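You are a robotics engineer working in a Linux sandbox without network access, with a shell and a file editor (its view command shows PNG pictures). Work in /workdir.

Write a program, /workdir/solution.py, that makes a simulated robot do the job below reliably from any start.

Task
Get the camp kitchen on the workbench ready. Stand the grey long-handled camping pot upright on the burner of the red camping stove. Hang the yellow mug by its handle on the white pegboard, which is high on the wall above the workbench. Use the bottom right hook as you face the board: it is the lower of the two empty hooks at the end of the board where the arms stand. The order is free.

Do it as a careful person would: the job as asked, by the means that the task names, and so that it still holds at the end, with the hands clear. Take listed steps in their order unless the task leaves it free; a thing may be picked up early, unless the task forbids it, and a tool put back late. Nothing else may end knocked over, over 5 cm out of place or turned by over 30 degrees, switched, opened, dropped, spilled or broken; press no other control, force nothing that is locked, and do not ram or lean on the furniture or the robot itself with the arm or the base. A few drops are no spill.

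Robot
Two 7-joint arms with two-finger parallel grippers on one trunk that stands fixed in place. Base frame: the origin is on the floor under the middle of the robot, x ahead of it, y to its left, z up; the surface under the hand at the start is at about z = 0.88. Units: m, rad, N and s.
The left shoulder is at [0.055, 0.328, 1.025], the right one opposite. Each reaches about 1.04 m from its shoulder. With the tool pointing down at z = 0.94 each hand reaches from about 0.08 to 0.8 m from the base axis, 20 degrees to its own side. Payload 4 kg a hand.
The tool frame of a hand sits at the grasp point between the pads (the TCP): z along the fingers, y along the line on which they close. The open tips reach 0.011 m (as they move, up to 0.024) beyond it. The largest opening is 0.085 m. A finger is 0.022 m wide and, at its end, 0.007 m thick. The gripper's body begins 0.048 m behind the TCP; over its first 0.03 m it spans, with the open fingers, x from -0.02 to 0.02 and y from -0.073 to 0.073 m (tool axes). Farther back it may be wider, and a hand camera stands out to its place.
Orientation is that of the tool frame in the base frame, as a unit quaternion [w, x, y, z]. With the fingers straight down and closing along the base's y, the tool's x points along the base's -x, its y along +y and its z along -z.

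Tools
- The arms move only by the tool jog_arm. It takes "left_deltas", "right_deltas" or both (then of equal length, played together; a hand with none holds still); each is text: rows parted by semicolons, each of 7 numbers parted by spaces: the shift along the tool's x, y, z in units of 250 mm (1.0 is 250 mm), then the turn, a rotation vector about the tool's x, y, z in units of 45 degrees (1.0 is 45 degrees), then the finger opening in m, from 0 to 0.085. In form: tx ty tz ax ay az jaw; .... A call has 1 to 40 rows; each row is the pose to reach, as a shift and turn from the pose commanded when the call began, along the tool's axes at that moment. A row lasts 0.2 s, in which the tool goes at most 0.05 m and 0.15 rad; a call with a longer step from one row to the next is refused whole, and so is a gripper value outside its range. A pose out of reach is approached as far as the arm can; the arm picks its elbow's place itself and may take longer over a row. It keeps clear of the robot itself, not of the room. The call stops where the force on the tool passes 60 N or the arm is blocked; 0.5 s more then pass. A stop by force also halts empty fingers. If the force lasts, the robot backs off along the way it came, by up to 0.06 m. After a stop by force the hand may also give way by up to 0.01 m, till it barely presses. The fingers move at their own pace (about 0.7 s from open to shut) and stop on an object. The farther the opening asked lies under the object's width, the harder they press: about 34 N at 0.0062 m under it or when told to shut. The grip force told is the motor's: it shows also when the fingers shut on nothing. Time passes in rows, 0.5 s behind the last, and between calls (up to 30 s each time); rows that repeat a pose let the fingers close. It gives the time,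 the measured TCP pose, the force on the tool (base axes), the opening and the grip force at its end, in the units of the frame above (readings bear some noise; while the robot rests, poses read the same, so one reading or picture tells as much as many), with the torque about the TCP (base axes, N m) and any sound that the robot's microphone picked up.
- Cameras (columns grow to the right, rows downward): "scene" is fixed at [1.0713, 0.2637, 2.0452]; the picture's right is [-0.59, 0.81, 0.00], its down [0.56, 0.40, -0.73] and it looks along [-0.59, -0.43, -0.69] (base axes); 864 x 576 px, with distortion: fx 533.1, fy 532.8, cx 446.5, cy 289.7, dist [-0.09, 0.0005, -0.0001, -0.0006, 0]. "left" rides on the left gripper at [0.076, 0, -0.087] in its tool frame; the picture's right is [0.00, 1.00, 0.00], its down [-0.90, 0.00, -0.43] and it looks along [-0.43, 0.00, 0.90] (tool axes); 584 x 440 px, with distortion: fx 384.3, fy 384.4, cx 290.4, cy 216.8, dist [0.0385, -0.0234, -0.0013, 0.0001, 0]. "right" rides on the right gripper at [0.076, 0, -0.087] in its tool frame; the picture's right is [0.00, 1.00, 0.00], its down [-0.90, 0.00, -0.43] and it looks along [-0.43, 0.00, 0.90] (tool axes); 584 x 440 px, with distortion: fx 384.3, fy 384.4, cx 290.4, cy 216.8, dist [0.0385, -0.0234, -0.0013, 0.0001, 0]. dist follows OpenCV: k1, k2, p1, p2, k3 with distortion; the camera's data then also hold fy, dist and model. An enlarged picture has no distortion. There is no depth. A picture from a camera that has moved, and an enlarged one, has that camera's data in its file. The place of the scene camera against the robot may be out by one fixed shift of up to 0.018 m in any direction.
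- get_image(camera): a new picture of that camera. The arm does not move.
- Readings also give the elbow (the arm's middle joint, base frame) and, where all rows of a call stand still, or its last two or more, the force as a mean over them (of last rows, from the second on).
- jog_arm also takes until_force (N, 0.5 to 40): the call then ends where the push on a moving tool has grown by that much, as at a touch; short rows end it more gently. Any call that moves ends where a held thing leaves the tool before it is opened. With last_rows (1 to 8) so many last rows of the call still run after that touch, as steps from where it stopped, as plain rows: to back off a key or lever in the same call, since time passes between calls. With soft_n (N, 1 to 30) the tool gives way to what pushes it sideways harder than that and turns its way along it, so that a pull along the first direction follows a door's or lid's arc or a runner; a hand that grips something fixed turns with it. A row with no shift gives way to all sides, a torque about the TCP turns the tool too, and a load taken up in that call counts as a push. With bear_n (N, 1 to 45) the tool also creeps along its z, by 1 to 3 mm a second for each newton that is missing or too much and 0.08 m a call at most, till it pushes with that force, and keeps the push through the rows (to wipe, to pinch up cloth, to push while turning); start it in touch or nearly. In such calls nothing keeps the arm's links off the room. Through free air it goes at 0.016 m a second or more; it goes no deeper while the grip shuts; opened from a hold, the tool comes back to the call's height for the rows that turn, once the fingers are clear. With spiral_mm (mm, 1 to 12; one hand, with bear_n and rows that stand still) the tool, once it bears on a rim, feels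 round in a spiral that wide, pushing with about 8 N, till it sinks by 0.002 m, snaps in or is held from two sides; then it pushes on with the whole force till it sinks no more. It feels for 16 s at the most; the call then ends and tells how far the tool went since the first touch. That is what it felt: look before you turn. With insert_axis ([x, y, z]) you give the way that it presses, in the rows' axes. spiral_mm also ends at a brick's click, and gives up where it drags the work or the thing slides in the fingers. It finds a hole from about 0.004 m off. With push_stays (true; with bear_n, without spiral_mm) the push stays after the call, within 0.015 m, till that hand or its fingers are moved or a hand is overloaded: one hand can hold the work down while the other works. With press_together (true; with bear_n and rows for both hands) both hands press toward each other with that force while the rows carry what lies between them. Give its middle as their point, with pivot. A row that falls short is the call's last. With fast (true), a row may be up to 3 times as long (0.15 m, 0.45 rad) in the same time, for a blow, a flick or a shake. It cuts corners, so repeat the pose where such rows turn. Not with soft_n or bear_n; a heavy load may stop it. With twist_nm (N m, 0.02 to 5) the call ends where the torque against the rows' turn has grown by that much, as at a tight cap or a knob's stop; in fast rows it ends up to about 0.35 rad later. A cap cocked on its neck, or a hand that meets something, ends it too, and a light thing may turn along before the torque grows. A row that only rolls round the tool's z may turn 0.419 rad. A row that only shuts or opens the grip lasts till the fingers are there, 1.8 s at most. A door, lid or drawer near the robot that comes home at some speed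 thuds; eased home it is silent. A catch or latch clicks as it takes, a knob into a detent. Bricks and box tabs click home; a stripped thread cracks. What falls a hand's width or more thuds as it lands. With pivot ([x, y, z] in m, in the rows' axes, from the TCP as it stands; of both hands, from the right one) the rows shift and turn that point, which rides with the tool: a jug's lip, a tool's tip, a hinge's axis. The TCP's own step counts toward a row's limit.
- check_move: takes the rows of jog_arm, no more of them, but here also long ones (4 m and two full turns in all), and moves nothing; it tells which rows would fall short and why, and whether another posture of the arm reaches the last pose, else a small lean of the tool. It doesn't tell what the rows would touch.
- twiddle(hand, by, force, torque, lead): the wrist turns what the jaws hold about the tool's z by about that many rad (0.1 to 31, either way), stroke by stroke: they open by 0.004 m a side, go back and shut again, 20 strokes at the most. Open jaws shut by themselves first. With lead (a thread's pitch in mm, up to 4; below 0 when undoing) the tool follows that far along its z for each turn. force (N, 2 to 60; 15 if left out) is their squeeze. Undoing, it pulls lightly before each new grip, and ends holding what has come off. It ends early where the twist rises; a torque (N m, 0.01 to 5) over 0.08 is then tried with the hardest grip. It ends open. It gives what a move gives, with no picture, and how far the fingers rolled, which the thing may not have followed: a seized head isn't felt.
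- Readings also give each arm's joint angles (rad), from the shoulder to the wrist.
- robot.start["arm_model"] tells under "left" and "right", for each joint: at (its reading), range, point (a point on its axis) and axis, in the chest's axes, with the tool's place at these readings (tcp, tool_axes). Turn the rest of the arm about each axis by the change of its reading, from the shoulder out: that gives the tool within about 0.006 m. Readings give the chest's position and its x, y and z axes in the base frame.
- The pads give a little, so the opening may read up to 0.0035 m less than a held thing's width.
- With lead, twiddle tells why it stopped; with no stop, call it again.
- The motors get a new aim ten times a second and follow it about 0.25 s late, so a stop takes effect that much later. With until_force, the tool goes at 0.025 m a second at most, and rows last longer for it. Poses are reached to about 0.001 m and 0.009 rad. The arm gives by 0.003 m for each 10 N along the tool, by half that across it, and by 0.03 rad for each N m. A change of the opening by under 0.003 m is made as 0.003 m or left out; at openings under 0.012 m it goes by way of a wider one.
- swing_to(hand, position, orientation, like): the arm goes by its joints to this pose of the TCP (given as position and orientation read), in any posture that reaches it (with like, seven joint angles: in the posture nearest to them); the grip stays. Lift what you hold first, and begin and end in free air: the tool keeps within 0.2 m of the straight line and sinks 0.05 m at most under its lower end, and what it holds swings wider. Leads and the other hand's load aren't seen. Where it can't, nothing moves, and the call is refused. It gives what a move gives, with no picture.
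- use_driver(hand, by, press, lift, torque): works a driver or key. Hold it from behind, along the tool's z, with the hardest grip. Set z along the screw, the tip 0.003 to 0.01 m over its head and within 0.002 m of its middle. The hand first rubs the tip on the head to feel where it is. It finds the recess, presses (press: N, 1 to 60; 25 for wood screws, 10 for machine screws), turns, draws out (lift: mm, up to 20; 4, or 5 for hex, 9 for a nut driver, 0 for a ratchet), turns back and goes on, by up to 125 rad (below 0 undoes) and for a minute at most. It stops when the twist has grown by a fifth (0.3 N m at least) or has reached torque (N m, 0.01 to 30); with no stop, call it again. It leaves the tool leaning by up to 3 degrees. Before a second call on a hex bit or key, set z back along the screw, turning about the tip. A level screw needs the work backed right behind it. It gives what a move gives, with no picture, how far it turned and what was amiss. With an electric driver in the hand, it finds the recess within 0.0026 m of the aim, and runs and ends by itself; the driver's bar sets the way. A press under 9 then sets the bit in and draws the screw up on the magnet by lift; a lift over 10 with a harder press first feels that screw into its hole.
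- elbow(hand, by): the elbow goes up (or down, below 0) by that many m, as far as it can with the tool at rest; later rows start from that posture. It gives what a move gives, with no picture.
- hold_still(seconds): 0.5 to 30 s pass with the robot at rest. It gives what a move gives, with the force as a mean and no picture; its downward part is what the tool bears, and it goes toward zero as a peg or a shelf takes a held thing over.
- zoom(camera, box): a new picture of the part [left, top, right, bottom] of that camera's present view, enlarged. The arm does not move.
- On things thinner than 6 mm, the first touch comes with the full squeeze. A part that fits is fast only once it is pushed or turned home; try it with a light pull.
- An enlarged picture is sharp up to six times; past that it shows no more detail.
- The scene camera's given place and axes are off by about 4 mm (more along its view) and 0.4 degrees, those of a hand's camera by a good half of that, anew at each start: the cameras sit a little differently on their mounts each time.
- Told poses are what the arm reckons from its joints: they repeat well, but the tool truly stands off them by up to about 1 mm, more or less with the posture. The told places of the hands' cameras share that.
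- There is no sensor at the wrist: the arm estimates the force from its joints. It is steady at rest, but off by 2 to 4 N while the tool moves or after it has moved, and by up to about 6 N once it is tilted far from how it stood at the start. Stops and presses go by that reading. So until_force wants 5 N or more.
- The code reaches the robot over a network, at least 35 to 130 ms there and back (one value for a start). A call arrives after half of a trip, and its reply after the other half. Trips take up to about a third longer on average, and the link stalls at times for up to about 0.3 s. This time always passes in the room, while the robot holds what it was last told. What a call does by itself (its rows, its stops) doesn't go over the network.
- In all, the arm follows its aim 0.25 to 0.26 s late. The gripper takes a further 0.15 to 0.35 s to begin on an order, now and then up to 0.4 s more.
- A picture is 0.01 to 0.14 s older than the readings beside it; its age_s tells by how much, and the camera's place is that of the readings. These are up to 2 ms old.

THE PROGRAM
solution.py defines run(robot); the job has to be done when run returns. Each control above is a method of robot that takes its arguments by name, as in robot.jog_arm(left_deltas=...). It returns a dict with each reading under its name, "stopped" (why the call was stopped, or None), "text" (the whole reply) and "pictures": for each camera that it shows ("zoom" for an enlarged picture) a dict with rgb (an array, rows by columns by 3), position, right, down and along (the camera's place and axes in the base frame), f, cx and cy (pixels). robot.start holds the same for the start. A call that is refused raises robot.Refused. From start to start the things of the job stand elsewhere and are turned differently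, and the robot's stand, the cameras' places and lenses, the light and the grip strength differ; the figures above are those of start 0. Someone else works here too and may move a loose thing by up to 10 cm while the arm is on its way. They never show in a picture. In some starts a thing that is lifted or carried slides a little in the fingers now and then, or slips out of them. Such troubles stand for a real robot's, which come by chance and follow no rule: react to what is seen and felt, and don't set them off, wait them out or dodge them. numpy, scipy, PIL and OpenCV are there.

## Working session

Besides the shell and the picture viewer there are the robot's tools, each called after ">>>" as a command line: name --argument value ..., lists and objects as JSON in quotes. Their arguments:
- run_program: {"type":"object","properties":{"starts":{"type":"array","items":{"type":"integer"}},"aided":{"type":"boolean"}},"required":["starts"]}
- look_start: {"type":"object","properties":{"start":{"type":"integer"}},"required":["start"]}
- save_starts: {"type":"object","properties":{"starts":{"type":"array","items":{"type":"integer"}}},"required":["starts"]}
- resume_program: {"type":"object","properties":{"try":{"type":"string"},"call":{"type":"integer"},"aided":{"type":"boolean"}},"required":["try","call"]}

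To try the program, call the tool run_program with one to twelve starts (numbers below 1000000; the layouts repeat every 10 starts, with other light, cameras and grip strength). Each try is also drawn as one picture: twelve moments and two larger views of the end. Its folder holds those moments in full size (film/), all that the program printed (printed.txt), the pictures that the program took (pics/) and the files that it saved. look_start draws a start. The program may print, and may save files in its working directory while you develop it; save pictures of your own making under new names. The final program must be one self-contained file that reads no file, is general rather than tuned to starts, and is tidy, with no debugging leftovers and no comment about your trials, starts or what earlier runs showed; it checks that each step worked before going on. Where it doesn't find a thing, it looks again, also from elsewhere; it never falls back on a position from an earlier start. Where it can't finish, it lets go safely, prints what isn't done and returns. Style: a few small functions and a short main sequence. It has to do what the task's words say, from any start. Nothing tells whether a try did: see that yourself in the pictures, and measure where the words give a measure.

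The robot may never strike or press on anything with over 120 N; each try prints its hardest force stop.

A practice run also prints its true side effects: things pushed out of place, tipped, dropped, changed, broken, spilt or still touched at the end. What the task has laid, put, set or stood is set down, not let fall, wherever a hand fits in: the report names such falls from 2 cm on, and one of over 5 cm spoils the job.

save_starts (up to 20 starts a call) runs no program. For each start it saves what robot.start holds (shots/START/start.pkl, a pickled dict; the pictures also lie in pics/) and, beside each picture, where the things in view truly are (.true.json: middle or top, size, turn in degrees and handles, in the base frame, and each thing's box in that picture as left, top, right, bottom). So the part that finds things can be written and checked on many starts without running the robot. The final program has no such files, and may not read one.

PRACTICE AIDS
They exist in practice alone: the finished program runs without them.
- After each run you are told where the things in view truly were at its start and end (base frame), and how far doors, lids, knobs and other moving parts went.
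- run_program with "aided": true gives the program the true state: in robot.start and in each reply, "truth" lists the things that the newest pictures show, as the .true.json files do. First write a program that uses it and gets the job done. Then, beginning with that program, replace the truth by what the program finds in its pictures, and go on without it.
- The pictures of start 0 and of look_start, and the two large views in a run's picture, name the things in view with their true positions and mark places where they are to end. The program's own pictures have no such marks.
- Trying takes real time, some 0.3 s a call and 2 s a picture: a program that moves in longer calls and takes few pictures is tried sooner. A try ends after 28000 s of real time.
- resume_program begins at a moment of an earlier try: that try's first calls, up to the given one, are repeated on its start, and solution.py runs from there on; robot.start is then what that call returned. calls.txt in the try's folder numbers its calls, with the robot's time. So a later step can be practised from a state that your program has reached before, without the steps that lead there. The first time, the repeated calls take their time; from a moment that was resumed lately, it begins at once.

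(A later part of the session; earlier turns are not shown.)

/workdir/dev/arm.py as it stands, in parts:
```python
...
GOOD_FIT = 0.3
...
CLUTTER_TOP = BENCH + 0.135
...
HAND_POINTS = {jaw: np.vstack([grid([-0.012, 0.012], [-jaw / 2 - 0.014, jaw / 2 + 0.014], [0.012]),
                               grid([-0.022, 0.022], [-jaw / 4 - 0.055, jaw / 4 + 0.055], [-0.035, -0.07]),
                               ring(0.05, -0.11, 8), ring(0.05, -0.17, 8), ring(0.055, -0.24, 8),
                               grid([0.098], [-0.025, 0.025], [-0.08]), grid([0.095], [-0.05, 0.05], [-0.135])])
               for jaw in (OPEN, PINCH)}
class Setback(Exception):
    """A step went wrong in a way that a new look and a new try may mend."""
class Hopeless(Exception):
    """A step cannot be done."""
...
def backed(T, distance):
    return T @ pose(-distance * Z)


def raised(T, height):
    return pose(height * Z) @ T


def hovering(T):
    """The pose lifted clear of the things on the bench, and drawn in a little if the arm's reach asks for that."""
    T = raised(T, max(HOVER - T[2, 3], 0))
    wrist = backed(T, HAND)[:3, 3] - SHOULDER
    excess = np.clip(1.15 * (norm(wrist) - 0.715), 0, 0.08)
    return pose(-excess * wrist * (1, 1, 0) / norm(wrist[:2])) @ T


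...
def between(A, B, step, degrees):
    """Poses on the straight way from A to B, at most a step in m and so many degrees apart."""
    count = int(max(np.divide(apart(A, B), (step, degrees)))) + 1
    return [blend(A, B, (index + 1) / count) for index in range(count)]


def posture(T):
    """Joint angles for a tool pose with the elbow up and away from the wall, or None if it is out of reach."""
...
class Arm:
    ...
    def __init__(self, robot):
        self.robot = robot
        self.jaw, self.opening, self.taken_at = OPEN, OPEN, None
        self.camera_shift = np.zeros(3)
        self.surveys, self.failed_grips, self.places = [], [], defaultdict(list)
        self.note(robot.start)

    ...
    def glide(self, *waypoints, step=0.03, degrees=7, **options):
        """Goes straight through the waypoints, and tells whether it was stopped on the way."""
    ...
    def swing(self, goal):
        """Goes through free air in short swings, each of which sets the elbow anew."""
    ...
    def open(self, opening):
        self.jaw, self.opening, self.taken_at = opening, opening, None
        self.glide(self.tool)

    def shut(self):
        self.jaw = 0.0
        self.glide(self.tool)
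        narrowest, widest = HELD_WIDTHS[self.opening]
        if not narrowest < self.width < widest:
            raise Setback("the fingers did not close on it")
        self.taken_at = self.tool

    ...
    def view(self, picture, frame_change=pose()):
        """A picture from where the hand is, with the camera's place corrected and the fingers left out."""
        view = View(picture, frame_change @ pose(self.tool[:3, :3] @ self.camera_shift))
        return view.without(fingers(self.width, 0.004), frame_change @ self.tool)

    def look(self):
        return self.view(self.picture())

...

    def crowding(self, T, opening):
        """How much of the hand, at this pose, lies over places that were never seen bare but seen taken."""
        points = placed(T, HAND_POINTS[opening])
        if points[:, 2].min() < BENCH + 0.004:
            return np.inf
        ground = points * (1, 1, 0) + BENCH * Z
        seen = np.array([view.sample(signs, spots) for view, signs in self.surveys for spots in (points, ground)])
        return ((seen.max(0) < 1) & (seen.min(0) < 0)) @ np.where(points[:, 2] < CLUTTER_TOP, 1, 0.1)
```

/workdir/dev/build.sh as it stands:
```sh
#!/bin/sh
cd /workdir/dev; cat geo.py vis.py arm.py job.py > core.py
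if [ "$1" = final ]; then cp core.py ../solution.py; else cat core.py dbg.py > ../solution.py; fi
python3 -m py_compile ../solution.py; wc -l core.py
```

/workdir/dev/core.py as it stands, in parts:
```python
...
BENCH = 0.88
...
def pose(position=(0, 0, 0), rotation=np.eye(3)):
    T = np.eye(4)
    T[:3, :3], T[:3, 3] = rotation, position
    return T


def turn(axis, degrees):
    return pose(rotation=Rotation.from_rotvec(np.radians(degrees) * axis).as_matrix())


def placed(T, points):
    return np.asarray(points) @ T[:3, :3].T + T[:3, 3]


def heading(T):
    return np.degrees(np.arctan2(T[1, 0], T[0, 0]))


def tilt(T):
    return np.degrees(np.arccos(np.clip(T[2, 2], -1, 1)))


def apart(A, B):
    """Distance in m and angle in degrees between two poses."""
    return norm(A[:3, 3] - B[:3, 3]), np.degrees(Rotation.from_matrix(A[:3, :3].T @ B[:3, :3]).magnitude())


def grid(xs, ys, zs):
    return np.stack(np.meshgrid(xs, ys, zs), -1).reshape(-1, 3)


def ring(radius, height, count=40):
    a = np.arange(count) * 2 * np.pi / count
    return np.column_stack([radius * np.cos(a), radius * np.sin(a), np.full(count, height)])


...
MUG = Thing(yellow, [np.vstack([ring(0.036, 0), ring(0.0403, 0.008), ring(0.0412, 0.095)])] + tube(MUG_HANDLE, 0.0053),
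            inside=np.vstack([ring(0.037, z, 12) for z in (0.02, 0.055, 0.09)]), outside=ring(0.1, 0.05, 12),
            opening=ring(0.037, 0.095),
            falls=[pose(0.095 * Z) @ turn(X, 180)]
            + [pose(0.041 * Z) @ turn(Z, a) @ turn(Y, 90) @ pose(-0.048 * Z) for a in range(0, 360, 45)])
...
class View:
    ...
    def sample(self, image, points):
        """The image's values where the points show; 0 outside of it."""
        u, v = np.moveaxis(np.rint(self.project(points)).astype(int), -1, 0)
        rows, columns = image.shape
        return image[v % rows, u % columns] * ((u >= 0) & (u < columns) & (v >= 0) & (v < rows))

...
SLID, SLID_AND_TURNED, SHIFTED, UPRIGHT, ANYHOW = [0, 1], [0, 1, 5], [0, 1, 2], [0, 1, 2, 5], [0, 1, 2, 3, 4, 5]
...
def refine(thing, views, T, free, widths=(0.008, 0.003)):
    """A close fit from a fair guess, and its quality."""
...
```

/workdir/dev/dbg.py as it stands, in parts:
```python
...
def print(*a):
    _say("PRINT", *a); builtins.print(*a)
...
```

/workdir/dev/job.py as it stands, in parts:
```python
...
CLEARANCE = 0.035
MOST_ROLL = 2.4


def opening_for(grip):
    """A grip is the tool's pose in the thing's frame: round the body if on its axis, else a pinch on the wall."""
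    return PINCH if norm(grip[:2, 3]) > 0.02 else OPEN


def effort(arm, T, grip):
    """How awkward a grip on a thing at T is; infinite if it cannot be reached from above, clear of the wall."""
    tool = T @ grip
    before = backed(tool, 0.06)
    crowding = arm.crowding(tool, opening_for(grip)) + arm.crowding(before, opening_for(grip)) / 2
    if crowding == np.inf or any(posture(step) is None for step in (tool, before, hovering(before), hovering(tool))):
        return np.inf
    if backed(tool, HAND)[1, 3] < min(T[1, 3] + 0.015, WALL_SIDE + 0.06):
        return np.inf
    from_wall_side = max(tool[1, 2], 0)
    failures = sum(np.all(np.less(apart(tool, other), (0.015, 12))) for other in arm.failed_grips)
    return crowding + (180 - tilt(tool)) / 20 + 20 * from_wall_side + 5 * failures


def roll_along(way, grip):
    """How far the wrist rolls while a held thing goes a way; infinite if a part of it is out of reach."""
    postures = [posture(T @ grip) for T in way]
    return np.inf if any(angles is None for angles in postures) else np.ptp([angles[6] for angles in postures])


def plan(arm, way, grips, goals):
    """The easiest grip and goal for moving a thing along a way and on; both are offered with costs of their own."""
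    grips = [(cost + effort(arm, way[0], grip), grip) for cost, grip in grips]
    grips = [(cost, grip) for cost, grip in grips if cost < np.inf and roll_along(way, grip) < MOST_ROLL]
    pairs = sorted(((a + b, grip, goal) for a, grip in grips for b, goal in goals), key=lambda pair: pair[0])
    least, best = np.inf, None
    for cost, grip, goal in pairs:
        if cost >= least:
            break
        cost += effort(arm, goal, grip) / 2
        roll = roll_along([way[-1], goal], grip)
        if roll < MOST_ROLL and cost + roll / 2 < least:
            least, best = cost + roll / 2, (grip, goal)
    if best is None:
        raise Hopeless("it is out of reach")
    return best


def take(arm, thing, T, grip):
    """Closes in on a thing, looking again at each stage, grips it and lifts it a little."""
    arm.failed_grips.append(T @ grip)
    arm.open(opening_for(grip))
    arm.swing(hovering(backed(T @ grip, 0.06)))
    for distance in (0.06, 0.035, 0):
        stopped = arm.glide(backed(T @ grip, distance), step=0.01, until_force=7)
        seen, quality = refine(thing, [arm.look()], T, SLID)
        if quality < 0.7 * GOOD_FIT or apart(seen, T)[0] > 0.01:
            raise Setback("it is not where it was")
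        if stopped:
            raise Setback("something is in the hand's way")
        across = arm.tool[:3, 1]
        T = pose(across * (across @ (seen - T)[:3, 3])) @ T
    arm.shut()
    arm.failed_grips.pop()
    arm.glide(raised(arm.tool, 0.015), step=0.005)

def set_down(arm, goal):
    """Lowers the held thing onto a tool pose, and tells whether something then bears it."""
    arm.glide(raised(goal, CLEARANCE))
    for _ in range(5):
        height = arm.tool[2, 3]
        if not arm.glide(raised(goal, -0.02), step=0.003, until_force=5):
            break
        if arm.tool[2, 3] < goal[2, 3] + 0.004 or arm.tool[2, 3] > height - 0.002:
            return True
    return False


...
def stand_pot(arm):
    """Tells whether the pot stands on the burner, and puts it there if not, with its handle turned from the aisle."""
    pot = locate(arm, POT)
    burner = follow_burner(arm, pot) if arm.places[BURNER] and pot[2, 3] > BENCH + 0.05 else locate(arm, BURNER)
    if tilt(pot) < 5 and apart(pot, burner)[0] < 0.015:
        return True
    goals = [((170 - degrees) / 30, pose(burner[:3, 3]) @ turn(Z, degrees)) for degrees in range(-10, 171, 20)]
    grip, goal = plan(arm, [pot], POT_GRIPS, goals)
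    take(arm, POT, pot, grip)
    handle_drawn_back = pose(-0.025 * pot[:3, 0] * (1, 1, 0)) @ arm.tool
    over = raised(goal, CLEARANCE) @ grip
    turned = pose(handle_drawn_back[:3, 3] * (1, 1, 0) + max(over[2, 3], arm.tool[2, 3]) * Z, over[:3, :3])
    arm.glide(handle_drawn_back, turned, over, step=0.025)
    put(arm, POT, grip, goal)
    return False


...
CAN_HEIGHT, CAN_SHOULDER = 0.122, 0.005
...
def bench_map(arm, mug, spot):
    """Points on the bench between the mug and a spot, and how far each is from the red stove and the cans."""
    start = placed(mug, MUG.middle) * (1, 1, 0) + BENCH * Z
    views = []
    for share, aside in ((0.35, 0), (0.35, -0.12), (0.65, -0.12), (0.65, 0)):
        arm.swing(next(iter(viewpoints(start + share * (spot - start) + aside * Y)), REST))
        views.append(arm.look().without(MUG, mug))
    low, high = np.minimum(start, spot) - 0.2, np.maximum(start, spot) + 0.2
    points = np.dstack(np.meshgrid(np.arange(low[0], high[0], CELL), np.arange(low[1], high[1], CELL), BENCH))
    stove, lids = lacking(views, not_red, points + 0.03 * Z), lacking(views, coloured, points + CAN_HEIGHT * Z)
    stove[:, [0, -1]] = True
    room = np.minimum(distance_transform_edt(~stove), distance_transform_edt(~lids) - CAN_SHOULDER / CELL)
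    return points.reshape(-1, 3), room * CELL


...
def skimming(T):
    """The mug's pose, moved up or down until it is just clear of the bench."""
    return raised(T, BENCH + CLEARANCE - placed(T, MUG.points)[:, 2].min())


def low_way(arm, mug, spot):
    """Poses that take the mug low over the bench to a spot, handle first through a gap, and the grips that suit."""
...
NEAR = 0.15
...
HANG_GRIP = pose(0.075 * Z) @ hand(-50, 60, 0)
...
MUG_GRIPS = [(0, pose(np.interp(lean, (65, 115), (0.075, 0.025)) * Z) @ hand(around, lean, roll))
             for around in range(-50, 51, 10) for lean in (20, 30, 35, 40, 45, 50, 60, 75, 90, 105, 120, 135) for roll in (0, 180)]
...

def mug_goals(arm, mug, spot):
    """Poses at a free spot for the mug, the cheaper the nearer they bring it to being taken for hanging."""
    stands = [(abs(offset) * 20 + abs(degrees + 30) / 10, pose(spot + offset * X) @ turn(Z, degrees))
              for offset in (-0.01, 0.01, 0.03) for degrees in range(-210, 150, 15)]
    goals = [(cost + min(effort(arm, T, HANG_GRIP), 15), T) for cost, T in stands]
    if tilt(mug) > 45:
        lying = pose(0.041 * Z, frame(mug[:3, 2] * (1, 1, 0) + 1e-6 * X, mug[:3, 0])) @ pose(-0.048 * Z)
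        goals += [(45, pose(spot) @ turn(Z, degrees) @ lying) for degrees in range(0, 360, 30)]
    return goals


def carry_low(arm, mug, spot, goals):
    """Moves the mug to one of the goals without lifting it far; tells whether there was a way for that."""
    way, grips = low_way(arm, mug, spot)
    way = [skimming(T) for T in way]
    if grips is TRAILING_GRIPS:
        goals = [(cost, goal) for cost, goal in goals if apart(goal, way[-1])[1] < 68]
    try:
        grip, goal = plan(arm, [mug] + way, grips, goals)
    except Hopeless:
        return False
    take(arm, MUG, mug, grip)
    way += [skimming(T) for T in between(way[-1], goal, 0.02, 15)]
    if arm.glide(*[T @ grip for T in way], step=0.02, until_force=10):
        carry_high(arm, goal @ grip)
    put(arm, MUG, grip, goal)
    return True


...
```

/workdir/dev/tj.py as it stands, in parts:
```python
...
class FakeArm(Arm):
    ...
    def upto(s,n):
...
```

View /tmp/b.png

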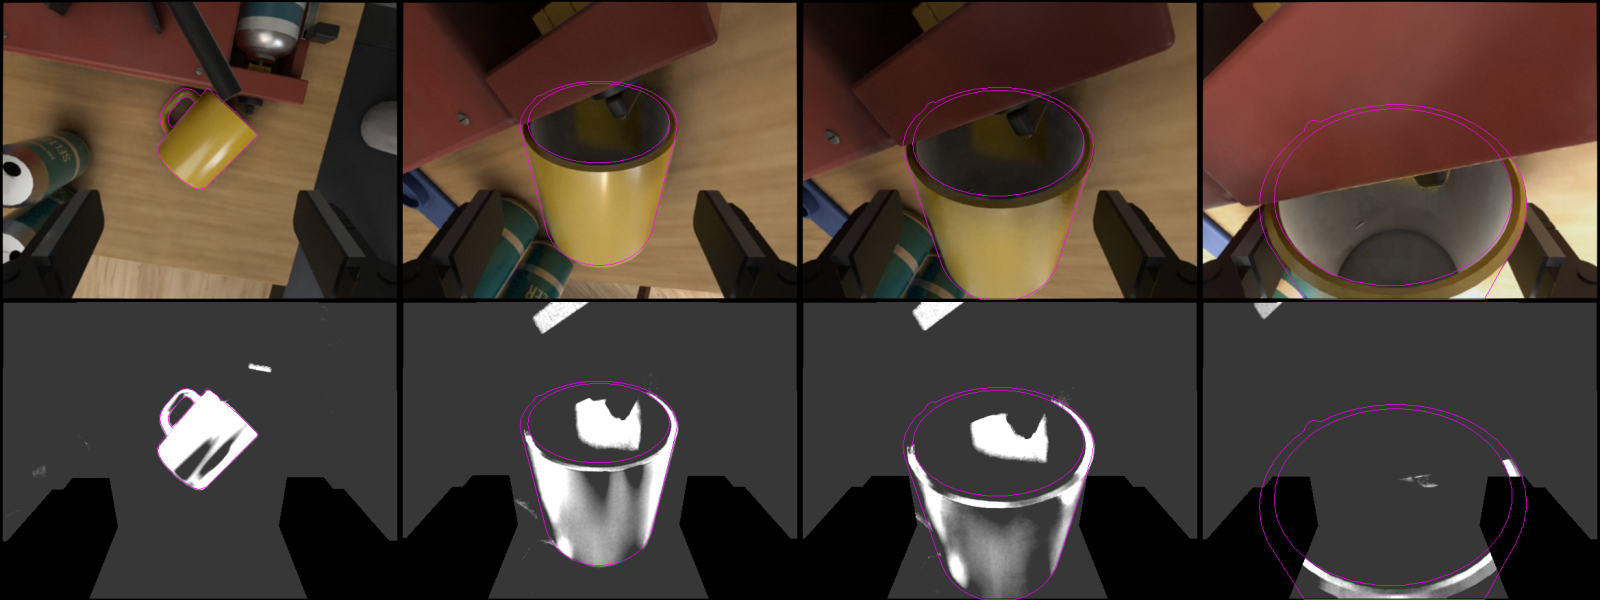

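```bash
cd /workdir/dev; python3 - <<'EOF'
s=open('job.py').read()
a=s.index("def roll_along"); b=s.index("def set_down")
s=s[:a]+'''def roll_along(way, grip):
    """How far the wrist rolls while a held thing goes a way; infinite if the arm cannot follow it."""
    postures = [posture(T @ grip) for A, B in zip(way[:1] + way, way) for T in between(A, B, np.inf, 45)]
    if any(angles is None for angles in postures):
        return np.inf
    steps = abs(np.diff(postures, axis=0)[:, 6])
    return steps.sum() if np.all(steps < 2) else np.inf


def plan(arm, way, grips, goals):
    """The easiest grip and goal for moving a thing along a way and on; both are offered with costs of their own."""
    grips = [(cost + effort(arm, way[0], grip), grip) for cost, grip in grips]
    grips = [(cost, grip) for cost, grip in grips if cost < np.inf and roll_along(way, grip) < np.inf]
    pairs = sorted(((a + b, grip, goal) for a, grip in grips for b, goal in goals), key=lambda pair: pair[0])
    least, best = np.inf, None
    for cost, grip, goal in pairs:
        if cost >= least:
            break
        cost += effort(arm, goal, grip) / 2
        if cost < least:
            cost += roll_along([way[-1], goal], grip) / 2
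        if cost < least:
            least, best = cost, (grip, goal)
    if best is None:
        raise Hopeless("it is out of reach")
    return best


def take(arm, thing, T, grip):
    """Closes in on a thing, looking again at each stage, grips it and lifts it a little."""
    arm.failed_grips.append(T @ grip)
    arm.open(opening_for(grip))
    arm.swing(hovering(backed(T @ grip, 0.06)))
    for distance in (0.06, 0.035, 0):
        if arm.glide(backed(T @ grip, distance), step=0.01, until_force=7):
            raise Setback("something is in the hand's way")
        if distance:
            seen, quality = refine(thing, [arm.look()], T, SLID)
            if quality < GOOD_FIT / 2 or apart(seen, T)[0] > 0.01:
                raise Setback("it is not where it was")
            across = arm.tool[:3, 1]
            T = pose(across * (across @ (seen - T)[:3, 3])) @ T
    arm.shut()
    arm.failed_grips.pop()
    arm.glide(raised(arm.tool, 0.015), step=0.005)


'''+s[b:]
s=s.replace("MOST_ROLL = 2.4\n","")
s=s.replace("(0.015, 12))) for other","(0.015, 20))) for other").replace("+ 5 * failures","+ 8 * failures")
a=s.index("def mug_goals"); b=s.index("def carry_low")
s=s[:a]+'''def mug_goals(arm, mug, spot):
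    """Poses at a free spot for the mug, the cheaper the nearer they bring it to being taken for hanging."""
    stands = [(abs(offset) * 20 + abs(degrees + 30) / 30, pose(spot + offset * X) @ turn(Z, degrees))
              for offset in (-0.02, 0, 0.02) for degrees in range(-210, 150, 15)]
    goals = [(cost + min(effort(arm, T, HANG_GRIP), 9), T) for cost, T in stands]
    if tilt(mug) > 45:
        goals += [(16 + abs(degrees) / 30, pose(spot + 0.041 * Z) @ turn(Z, 150 + degrees) @ turn(Y, 90) @ turn(Z, side) @ pose(-0.048 * Z))
                  for degrees in range(-180, 180, 30) for side in (-60, 60)]
    return goals


'''+s[b:]
s=s.replace('''    stove[:, [0, -1]] = True
''','''    stove[:, [0, -1]] = True
    arm.tops["cans"] = points[lids][::10] + CAN_HEIGHT * Z
''')
s=s.replace('''    if tilt(pot) < 5 and apart(pot, burner)[0] < 0.015:
        return True
''','''    if tilt(pot) < 5 and apart(pot, burner)[0] < 0.015:
        arm.tops["pot"] = placed(pot, np.linspace((0.06, 0, 0.1), (0.195, 0, 0.1), 10))
        return True
    arm.tops.pop("pot", None)
''')
open('job.py','w').write(s)

s=open('arm.py').read()
s=s.replace("self.surveys, self.failed_grips, self.places = [], [], defaultdict(list)","self.surveys, self.tops, self.failed_grips, self.places = [], {}, [], defaultdict(list)")
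a=s.index("    def crowding")
s=s[:a]+'''    def crowding(self, T, opening):
        """How much of the hand, at this pose, lies under known tops of things, or over places never seen bare."""
        points = placed(T, HAND_POINTS[opening])
        if points[:, 2].min() < BENCH + 0.004:
            return np.inf
        ground = points * (1, 1, 0) + BENCH * Z
        seen = np.array([view.sample(signs, spots) for view, signs in self.surveys for spots in (points, ground)])
        taken = (seen.max(0) < 1) & (seen.min(0) < 0)
        offsets = points[:, None] - np.vstack([np.empty((0, 3)), *self.tops.values()])
        under = np.any((norm(offsets[..., :2], axis=2) < 0.02) & (offsets[..., 2] < 0.01), 1)
        return np.where(points[:, 2] < CLUTTER_TOP, 2, 0.1) @ taken + 4 * under.sum()
'''
open('arm.py','w').write(s)
s=open('tj.py').read()
s=s.replace("s.d=d","s.d=d; s.tops={}")
open('tj.py','w').write(s)
EOF
sh build.sh
cat > t22.py <<'EOF'
# synthetic lying mugs round the spot: is the planned grip free of the true obstacles, and how many moves are needed?
exec(open('/workdir/dev/tj.py').read())
import time
d='/workdir/runs/022_start22'; o=np.array([0,-.05,0]); a=FakeArm(d).upto(42)
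POTYAW=float(sys.argv[2]) if len(sys.argv)>2 else 170
pot=pose(o+(.515,-.41,.983))@turn(Z,POTYAW)
a.tops['pot']=placed(pot, np.linspace((0.06, 0, 0.1), (0.195, 0, 0.1), 10))
a.tops['cans']=np.vstack([ring(r,0,10)+o+c for r in (.012,.025) for c in ((.58,-.16,1.002),(.58,-.08,1.002))])
def dist(P):
    P=P-o; out={}
    def box(lo,hi): return norm(np.maximum(np.maximum(np.array(lo)-P,P-hi),0),axis=1).min()
    out['stove']=box((.305,-.54,.88),(.635,-.28,.957)); out['knob']=box((.34,-.28,.903),(.37,-.26,.933))
    out['can']=min(np.hypot(np.maximum(norm(P[:,:2]-c,axis=1)-.033,0),np.maximum(P[:,2]-1.002,0)).min() for c in ((.58,-.16),(.58,-.08)))
    H=placed(pot,np.linspace((.07,0,.07),(.18,0,.079),12))-o
    out['handle']=max(norm(P[:,None]-H,axis=2).min()-.007,0)
    return out
L=np.linspace
def dense(jaw):
    return np.vstack([grid([-.011,0,.011],[s*(jaw/2+w) for s in (1,-1) for w in (0,.008 )],L(-.02,.011,4)),grid([-.014,.014],[s*(jaw/2+w) for s in (1,-1) for w in (.012,.03)],[-.03,-.045]),grid([-.02,0,.02],L(-.073,.073,9),L(-.048,-.08,3))]+[ring(.045,z,16) for z in L(-.09,-.3,12)]+[grid(L(.05,.095,3),L(-.025,.025,4),L(-.08,-.135,4)),grid([.095],L(-.05,.05,6),[-.135])])
def worst(T,grip):
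    g=T@grip; D=dense(opening_for(grip)); P=np.vstack([placed(S,D) for S in (g,backed(g,.03),backed(g,.06),raised(backed(g,.06),.04),raised(g,.035))])
    return min(dist(P).items(),key=lambda kv:kv[1])
rng=np.random.default_rng(1); spot=o+(.401,-.139,.88); n=0; bad=0; steps=[]
while n<int(sys.argv[1]):
    az=rng.uniform(0,360); r=rng.uniform(.03,.12); side=rng.choice([-60,60])
    if rng.random()<.4: az=rng.uniform(200,340); r=rng.uniform(.08,.12)
    mid=spot+r*turn(Z,az)[:3,0]+.041*Z
    T=pose(mid)@turn(Z,az+rng.normal(0,50))@turn(Y,90)@turn(Z,side)@pose(-.048*Z)
    if min(dist(placed(T,MUG.points)).values())<1e-4 or mid[1]-o[1]>-.03: continue
    n+=1; line='%2d mid %s az %4.0f side %3d:'%(n,(mid-o)[:2],np.degrees(np.arctan2(T[1,2],T[0,2])),side); t=time.time(); flag=False
    for k in range(5):
        if effort(a,T,HANG_GRIP)<=9 and norm(T[:3,3]-spot)<NEAR: w=worst(T,HANG_GRIP); line+=' hang'; break
        way=[skimming(S) for S in low_way(a,T,spot)[0]]
        try: grip,goal=plan(a,[T]+way,MUG_GRIPS,mug_goals(a,T,spot))
        except Hopeless: line+=' HOPELESS'; flag=True; break
        w=worst(T,grip); w2=worst(goal,grip)
        line+=' [z%.0f lean%.0f tilt%.0f e%.0f %s %.0f]->(y%.0f t%.0f)'%(grip[2,3]*1000,180-tilt(grip),180-tilt(T@grip),effort(a,T,grip),w[0],w[1]*1000,heading(goal),tilt(goal))
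        flag|=w[1]<.002 or w2[1]<.002; T=goal
    steps.append(k); bad+=flag
    if flag or k>3 or n<6: print('BAD' if flag else '   ',line,'%.0fs'%(time.time()-t))
print(bad,n,np.bincount(steps))
EOF
timeout 560 python3 t22.py 40
```

```text
924 core.py
     1 mid [ 0.29 -0.15] az -130 side -60: [z35 lean105 tilt18 e1 knob 68]->(y120 t90) [z35 lean105 tilt18 e1 can 16]->(y120 t90) [z35 lean105 tilt18 e1 can 16]->(y120 t90) [z35 lean105 tilt18 e1 can 16]->(y120 t90) [z35 lean105 tilt18 e1 can 16]->(y120 t90) 5s
     2 mid [ 0.31 -0.09] az  171 side -60: [z50 lean90 tilt10 e4 knob 94]->(y60 t90) [z75 lean40 tilt51 e4 knob 76]->(y-15 t0) hang 2s
     3 mid [ 0.46 -0.21] az  -20 side  60: [z25 lean120 tilt31 e2 stove 5]->(y-30 t90) [z65 lean75 tilt25 e2 stove 34]->(y-30 t0) hang 1s
     4 mid [ 0.28 -0.13] az  166 side  60: [z50 lean90 tilt10 e0 stove 89]->(y-120 t90) hang 1s
     5 mid [ 0.39 -0.1 ] az   94 side  60: [z65 lean75 tilt18 e1 can 67]->(y-15 t0) hang 1s
     8 mid [ 0.48 -0.21] az  -38 side -60: [z35 lean105 tilt18 e1 stove 27]->(y120 t90) [z35 lean105 tilt18 e1 can 16]->(y120 t90) [z35 lean105 tilt18 e1 can 16]->(y120 t90) [z35 lean105 tilt18 e1 can 16]->(y120 t90) [z35 lean105 tilt18 e1 can 16]->(y120 t90) 5s
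    13 mid [ 0.44 -0.15] az  -28 side -60: [z35 lean105 tilt18 e1 can 71]->(y120 t90) [z35 lean105 tilt18 e1 can 16]->(y120 t90) [z35 lean105 tilt18 e1 can 16]->(y120 t90) [z35 lean105 tilt18 e1 can 16]->(y120 t90) [z35 lean105 tilt18 e1 can 16]->(y120 t90) 5s
BAD 18 mid [ 0.46 -0.2 ] az   13 side  60: [z50 lean90 tilt10 e9 stove 0]->(y-120 t90) hang 1s
BAD 20 mid [ 0.34 -0.21] az -174 side  60: [z65 lean75 tilt18 e6 knob 1]->(y-30 t0) hang 1s
    22 mid [ 0.32 -0.2 ] az -116 side -60: [z35 lean105 tilt18 e1 knob 37]->(y120 t90) [z35 lean105 tilt18 e1 can 16]->(y120 t90) [z35 lean105 tilt18 e1 can 16]->(y120 t90) [z35 lean105 tilt18 e1 can 16]->(y120 t90) [z35 lean105 tilt18 e1 can 16]->(y120 t90) 5s
    26 mid [ 0.36 -0.19] az -120 side -60: [z35 lean105 tilt18 e1 stove 56]->(y120 t90) [z35 lean105 tilt18 e1 can 16]->(y120 t90) [z35 lean105 tilt18 e1 can 16]->(y120 t90) [z35 lean105 tilt18 e1 can 16]->(y120 t90) [z35 lean105 tilt18 e1 can 16]->(y120 t90) 5s
    30 mid [ 0.32 -0.2 ] az -124 side -60: [z35 lean105 tilt18 e1 knob 25]->(y120 t90) [z35 lean105 tilt18 e1 can 16]->(y120 t90) [z35 lean105 tilt18 e1 can 16]->(y120 t90) [z35 lean105 tilt18 e1 can 16]->(y120 t90) [z35 lean105 tilt18 e1 can 16]->(y120 t90) 5s
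    32 mid [ 0.34 -0.2 ] az -110 side -60: [z35 lean105 tilt18 e1 knob 45]->(y120 t90) [z35 lean105 tilt18 e1 can 16]->(y120 t90) [z35 lean105 tilt18 e1 can 16]->(y120 t90) [z35 lean105 tilt18 e1 can 16]->(y120 t90) [z35 lean105 tilt18 e1 can 16]->(y120 t90) 5s
    36 mid [ 0.35 -0.21] az -110 side -60: [z35 lean105 tilt18 e1 knob 43]->(y120 t90) [z35 lean105 tilt18 e1 can 16]->(y120 t90) [z35 lean105 tilt18 e1 can 16]->(y120 t90) [z35 lean105 tilt18 e1 can 16]->(y120 t90) [z35 lean105 tilt18 e1 can 16]->(y120 t90) 5s
2 40 [ 2 14 16  0  8]
```

```bash
cd /workdir/dev; cat > t23.py <<'EOF'
src=open('/workdir/dev/t22.py').read(); exec(src[:src.index('rng=')])
spot=o+(.401,-.139,.88)
up=[(c,g) for c,g in mug_goals(a,pose(spot),spot)]
print([(round(heading(g)),round(c,1)) for c,g in up[24:48]])
for side in (-60,60):
  for az in range(0,360,30):
    T=pose(spot+.041*Z)@turn(Z,az)@turn(Y,90)@turn(Z,side)@pose(-.048*Z)
    try:
        grip,goal=plan(a,[T],MUG_GRIPS,up); c=[c for c,g in up if g is goal][0]
        print(side,az,'lean %.0f z%.0f roll%s e%.1f -> yaw %.0f c%.1f e%.1f r%.1f'%(180-tilt(grip),grip[2,3]*1e3,'top' if grip[2,0]>0 else 'low',effort(a,T,grip),heading(goal),c,effort(a,goal,grip)/2,roll_along([T,goal],grip)/2),'hang %.0f'%effort(a,T,HANG_GRIP))
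    except Hopeless: print(side,az,'none')
EOF
python3 t23.py 1
```

```text
[(150, 15.0), (165, 14.5), (-180, 14.0), (-165, 13.5), (-150, 13.0), (-135, 12.5), (-120, 12.0), (-105, 11.5), (-90, 11.0), (-75, 10.5), (-60, 10.0), (-45, 9.5), (-30, np.float64(3.0)), (-15, np.float64(3.5)), (0, np.float64(4.2)), (15, np.float64(6.3)), (30, np.float64(8.2)), (45, 11.5), (60, 12.0), (75, 12.5), (90, 13.0), (105, 13.5), (120, 14.0), (135, 14.5)]
-60 0 lean 75 z65 rolltop e0.9 -> yaw -120 c12.0 e1.9 r1.2 hang inf
-60 30 lean 75 z65 rolltop e1.3 -> yaw -105 c11.5 e1.9 r1.3 hang inf
-60 60 lean 60 z75 rolltop e1.8 -> yaw -75 c10.5 e1.9 r1.3 hang inf
-60 90 lean 20 z75 rolllow e3.6 -> yaw -30 c3.0 e1.1 r0.2 hang inf
-60 120 lean 30 z75 rolllow e3.3 -> yaw -30 c3.0 e2.5 r0.2 hang inf
-60 150 lean 40 z75 rolllow e3.7 -> yaw -15 c3.9 e4.7 r0.3 hang inf
-60 180 lean 75 z65 rolltop e4.3 -> yaw -105 c11.5 e2.4 r0.2 hang inf
-60 210 lean 75 z65 rolltop e6.4 -> yaw -120 c12.0 e1.9 r0.2 hang inf
-60 240 lean 75 z65 rolltop e7.4 -> yaw -120 c12.0 e1.9 r0.4 hang inf
-60 270 lean 75 z65 rolltop e6.2 -> yaw -120 c12.0 e1.9 r0.6 hang inf
-60 300 lean 75 z65 rolltop e3.7 -> yaw -120 c12.0 e1.9 r0.8 hang inf
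-60 330 lean 75 z65 rolltop e1.0 -> yaw -120 c12.0 e1.9 r1.0 hang inf
60 0 lean 75 z65 rolltop e4.3 -> yaw -30 c3.0 e1.9 r1.3 hang inf
60 30 lean 75 z65 rolltop e1.3 -> yaw -30 c3.0 e1.9 r1.5 hang inf
60 60 lean 75 z65 rolltop e0.9 -> yaw -30 c3.0 e1.9 r1.7 hang inf
60 90 lean 75 z65 rolltop e0.9 -> yaw -30 c3.0 e1.9 r1.9 hang 2
60 120 lean 60 z75 rolllow e1.6 -> yaw -30 c3.0 e1.5 r1.2 hang 2
60 150 lean 60 z75 rolllow e1.6 -> yaw -30 c3.0 e1.5 r1.0 hang 2
60 180 lean 75 z65 rolltop e0.9 -> yaw -30 c3.0 e1.9 r0.4 hang 2
60 210 lean 75 z65 rolltop e0.9 -> yaw -30 c3.0 e1.9 r0.2 hang inf
60 240 lean 75 z65 rolltop e2.5 -> yaw -30 c3.0 e1.9 r0.5 hang 9
60 270 lean 75 z65 rolltop e6.1 -> yaw -30 c3.0 e1.9 r0.8 hang 13
60 300 lean 75 z65 rolltop e7.2 -> yaw -30 c3.0 e1.9 r1.0 hang 12
60 330 lean 75 z65 rolltop e6.4 -> yaw -30 c3.0 e1.9 r1.2 hang inf
```

```bash
cd /workdir/dev; python3 - <<'EOF'
s=open('job.py').read()
s=s.replace("abs(degrees + 30) / 30","abs(degrees + 15) / 30").replace("range(-210, 150, 15)]\n    goals","range(-195, 165, 15)]\n    goals")
s=s.replace('''        goals += [(16 + abs(degrees) / 30, pose(spot + 0.041 * Z) @ turn(Z, 150 + degrees) @ turn(Y, 90) @ turn(Z, side) @ pose(-0.048 * Z))
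                  for degrees in range(-180, 180, 30) for side in (-60, 60)]
''','''        lying = [pose(0.041 * Z) @ turn(Y, 90) @ turn(Z, side) @ pose(-0.048 * Z) for side in (-60, 60)]
        goals += [(18 + abs(degrees - 90) / 30, pose(spot) @ turn(Z, degrees) @ T) for degrees in range(-90, 270, 30) for T in lying]
''')
open('job.py','w').write(s)
EOF
sh build.sh; timeout 560 python3 t22.py 100 | cut -c1-220
```

```text
924 core.py
     1 mid [ 0.29 -0.15] az -130 side -60: [z35 lean105 tilt18 e1 knob 68]->(y-0 t90) [z75 lean20 tilt71 e4 can 77]->(y-30 t0) hang 2s
     2 mid [ 0.31 -0.09] az  171 side -60: [z50 lean90 tilt10 e4 knob 94]->(y-0 t90) [z75 lean20 tilt71 e4 can 77]->(y-30 t0) hang 2s
     3 mid [ 0.46 -0.21] az  -20 side  60: [z25 lean120 tilt31 e2 stove 5]->(y60 t90) [z65 lean75 tilt18 e6 can 33]->(y-15 t0) hang 1s
     4 mid [ 0.28 -0.13] az  166 side  60: [z50 lean90 tilt10 e0 stove 89]->(y180 t90) hang 1s
     5 mid [ 0.39 -0.1 ] az   94 side  60: [z65 lean75 tilt18 e1 can 67]->(y-15 t0) hang 1s
BAD 16 mid [ 0.38 -0.22] az -117 side  60: [z65 lean75 tilt18 e13 stove 2]->(y-15 t0) hang 1s
BAD 18 mid [ 0.46 -0.2 ] az   13 side  60: [z50 lean90 tilt10 e9 stove 0]->(y180 t90) hang 0s
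BAD 20 mid [ 0.34 -0.21] az -174 side  60: [z65 lean75 tilt18 e6 knob 1]->(y-15 t0) hang 1s
BAD 24 mid [ 0.47 -0.15] az  -58 side  60: [z65 lean75 tilt18 e15 can 1]->(y-15 t0) hang 1s
BAD 38 mid [ 0.46 -0.2 ] az -132 side -60: [z50 lean90 tilt10 e7 can 0]->(y-0 t90) [z75 lean20 tilt71 e4 can 77]->(y-30 t0) hang 2s
BAD 51 mid [ 0.49 -0.19] az  -72 side -60: [z35 lean105 tilt18 e16 can 0]->(y-60 t90) [z65 lean75 tilt25 e1 can 31]->(y-105 t0) [z75 lean20 tilt20 e1 can 34]->(y-15 t0) hang 3s
BAD 58 mid [ 0.42 -0.22] az  -15 side  60: [z65 lean75 tilt18 e20 stove 0]->(y-15 t0) hang 1s
BAD 65 mid [ 0.45 -0.13] az  -13 side  60: [z65 lean75 tilt18 e15 can 0]->(y-15 t0) hang 1s
BAD 94 mid [ 0.33 -0.23] az  177 side -60: [z50 lean90 tilt10 e14 stove 0]->(y-0 t90) [z75 lean20 tilt71 e4 can 77]->(y-30 t0) hang 2s
9 100 [ 4 43 46  7]
```

```bash
cd /workdir; ls; ls dev; wc -l dev/*.py solution.py; cat dev/build.sh
```

```text
__pycache__
dev
pics
runs
shots
solution.py
start0
a.png
arm.py
b.png
build.sh
c1.py
c2.py
c3.py
c4.py
core.py
data.py
dbg.py
e1.py
e2.py
e3.py
e4.py
e5.py
e5b.py
e6.py
el.py
ev.sh
f1.py
f2.py
f3.py
f4.py
f5.py
f6.py
f7.py
fake.py
geo.py
grid.py
h1.py
h2.py
job.py
k1.py
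k2.py
k3.py
kin.py
lg.sh
lib.py
m0.png
m1.png
m2.png
mg.sh
mont.py
old
p_views.py
post.py
show.py
slips.py
sm.sh
t1.py
t10.py
t11.py
t12.py
t13.py
t14.py
t15.py
t16.py
t17.py
t18.py
t19.py
t2.py
t20.py
t21.py
t22.py
t23.py
t3.py
t4.py
t5.py
t6.py
t7.py
t8.py
tj.py
tri.py
tri2.py
tv.py
v0.py
vis.py
   178 dev/arm.py
    20 dev/c1.py
    16 dev/c2.py
    23 dev/c3.py
    16 dev/c4.py
   924 dev/core.py
    17 dev/data.py
    78 dev/dbg.py
    24 dev/e1.py
    69 dev/e2.py
    21 dev/e3.py
    63 dev/e4.py
   167 dev/e5.py
   149 dev/e5b.py
    17 dev/e6.py
     9 dev/el.py
    34 dev/f1.py
    38 dev/f2.py
    43 dev/f3.py
    42 dev/f4.py
    51 dev/f5.py
     4 dev/f6.py
     3 dev/f7.py
    90 dev/fake.py
    72 dev/geo.py
     8 dev/grid.py
    12 dev/h1.py
    13 dev/h2.py
   459 dev/job.py
    21 dev/k1.py
    23 dev/k2.py
    20 dev/k3.py
    41 dev/kin.py
    87 dev/lib.py
     9 dev/mont.py
    11 dev/p_views.py
    19 dev/post.py
    10 dev/show.py
    13 dev/slips.py
     8 dev/t1.py
     9 dev/t10.py
    14 dev/t11.py
    23 dev/t12.py
    13 dev/t13.py
    14 dev/t14.py
     8 dev/t15.py
    10 dev/t16.py
    27 dev/t17.py
    18 dev/t18.py
    13 dev/t19.py
     9 dev/t2.py
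    13 dev/t20.py
    11 dev/t21.py
    41 dev/t22.py
    11 dev/t23.py
    11 dev/t3.py
    29 dev/t4.py
    17 dev/t5.py
    33 dev/t6.py
    18 dev/t7.py
    14 dev/t8.py
    27 dev/tj.py
    21 dev/tri.py
     7 dev/tri2.py
    28 dev/tv.py
    45 dev/v0.py
   215 dev/vis.py
  1002 solution.py
  4623 total
#!/bin/sh
cd /workdir/dev; cat geo.py vis.py arm.py job.py > core.py
if [ "$1" = final ]; then cp core.py ../solution.py; else cat core.py dbg.py > ../solution.py; fi
python3 -m py_compile ../solution.py; wc -l core.py
```

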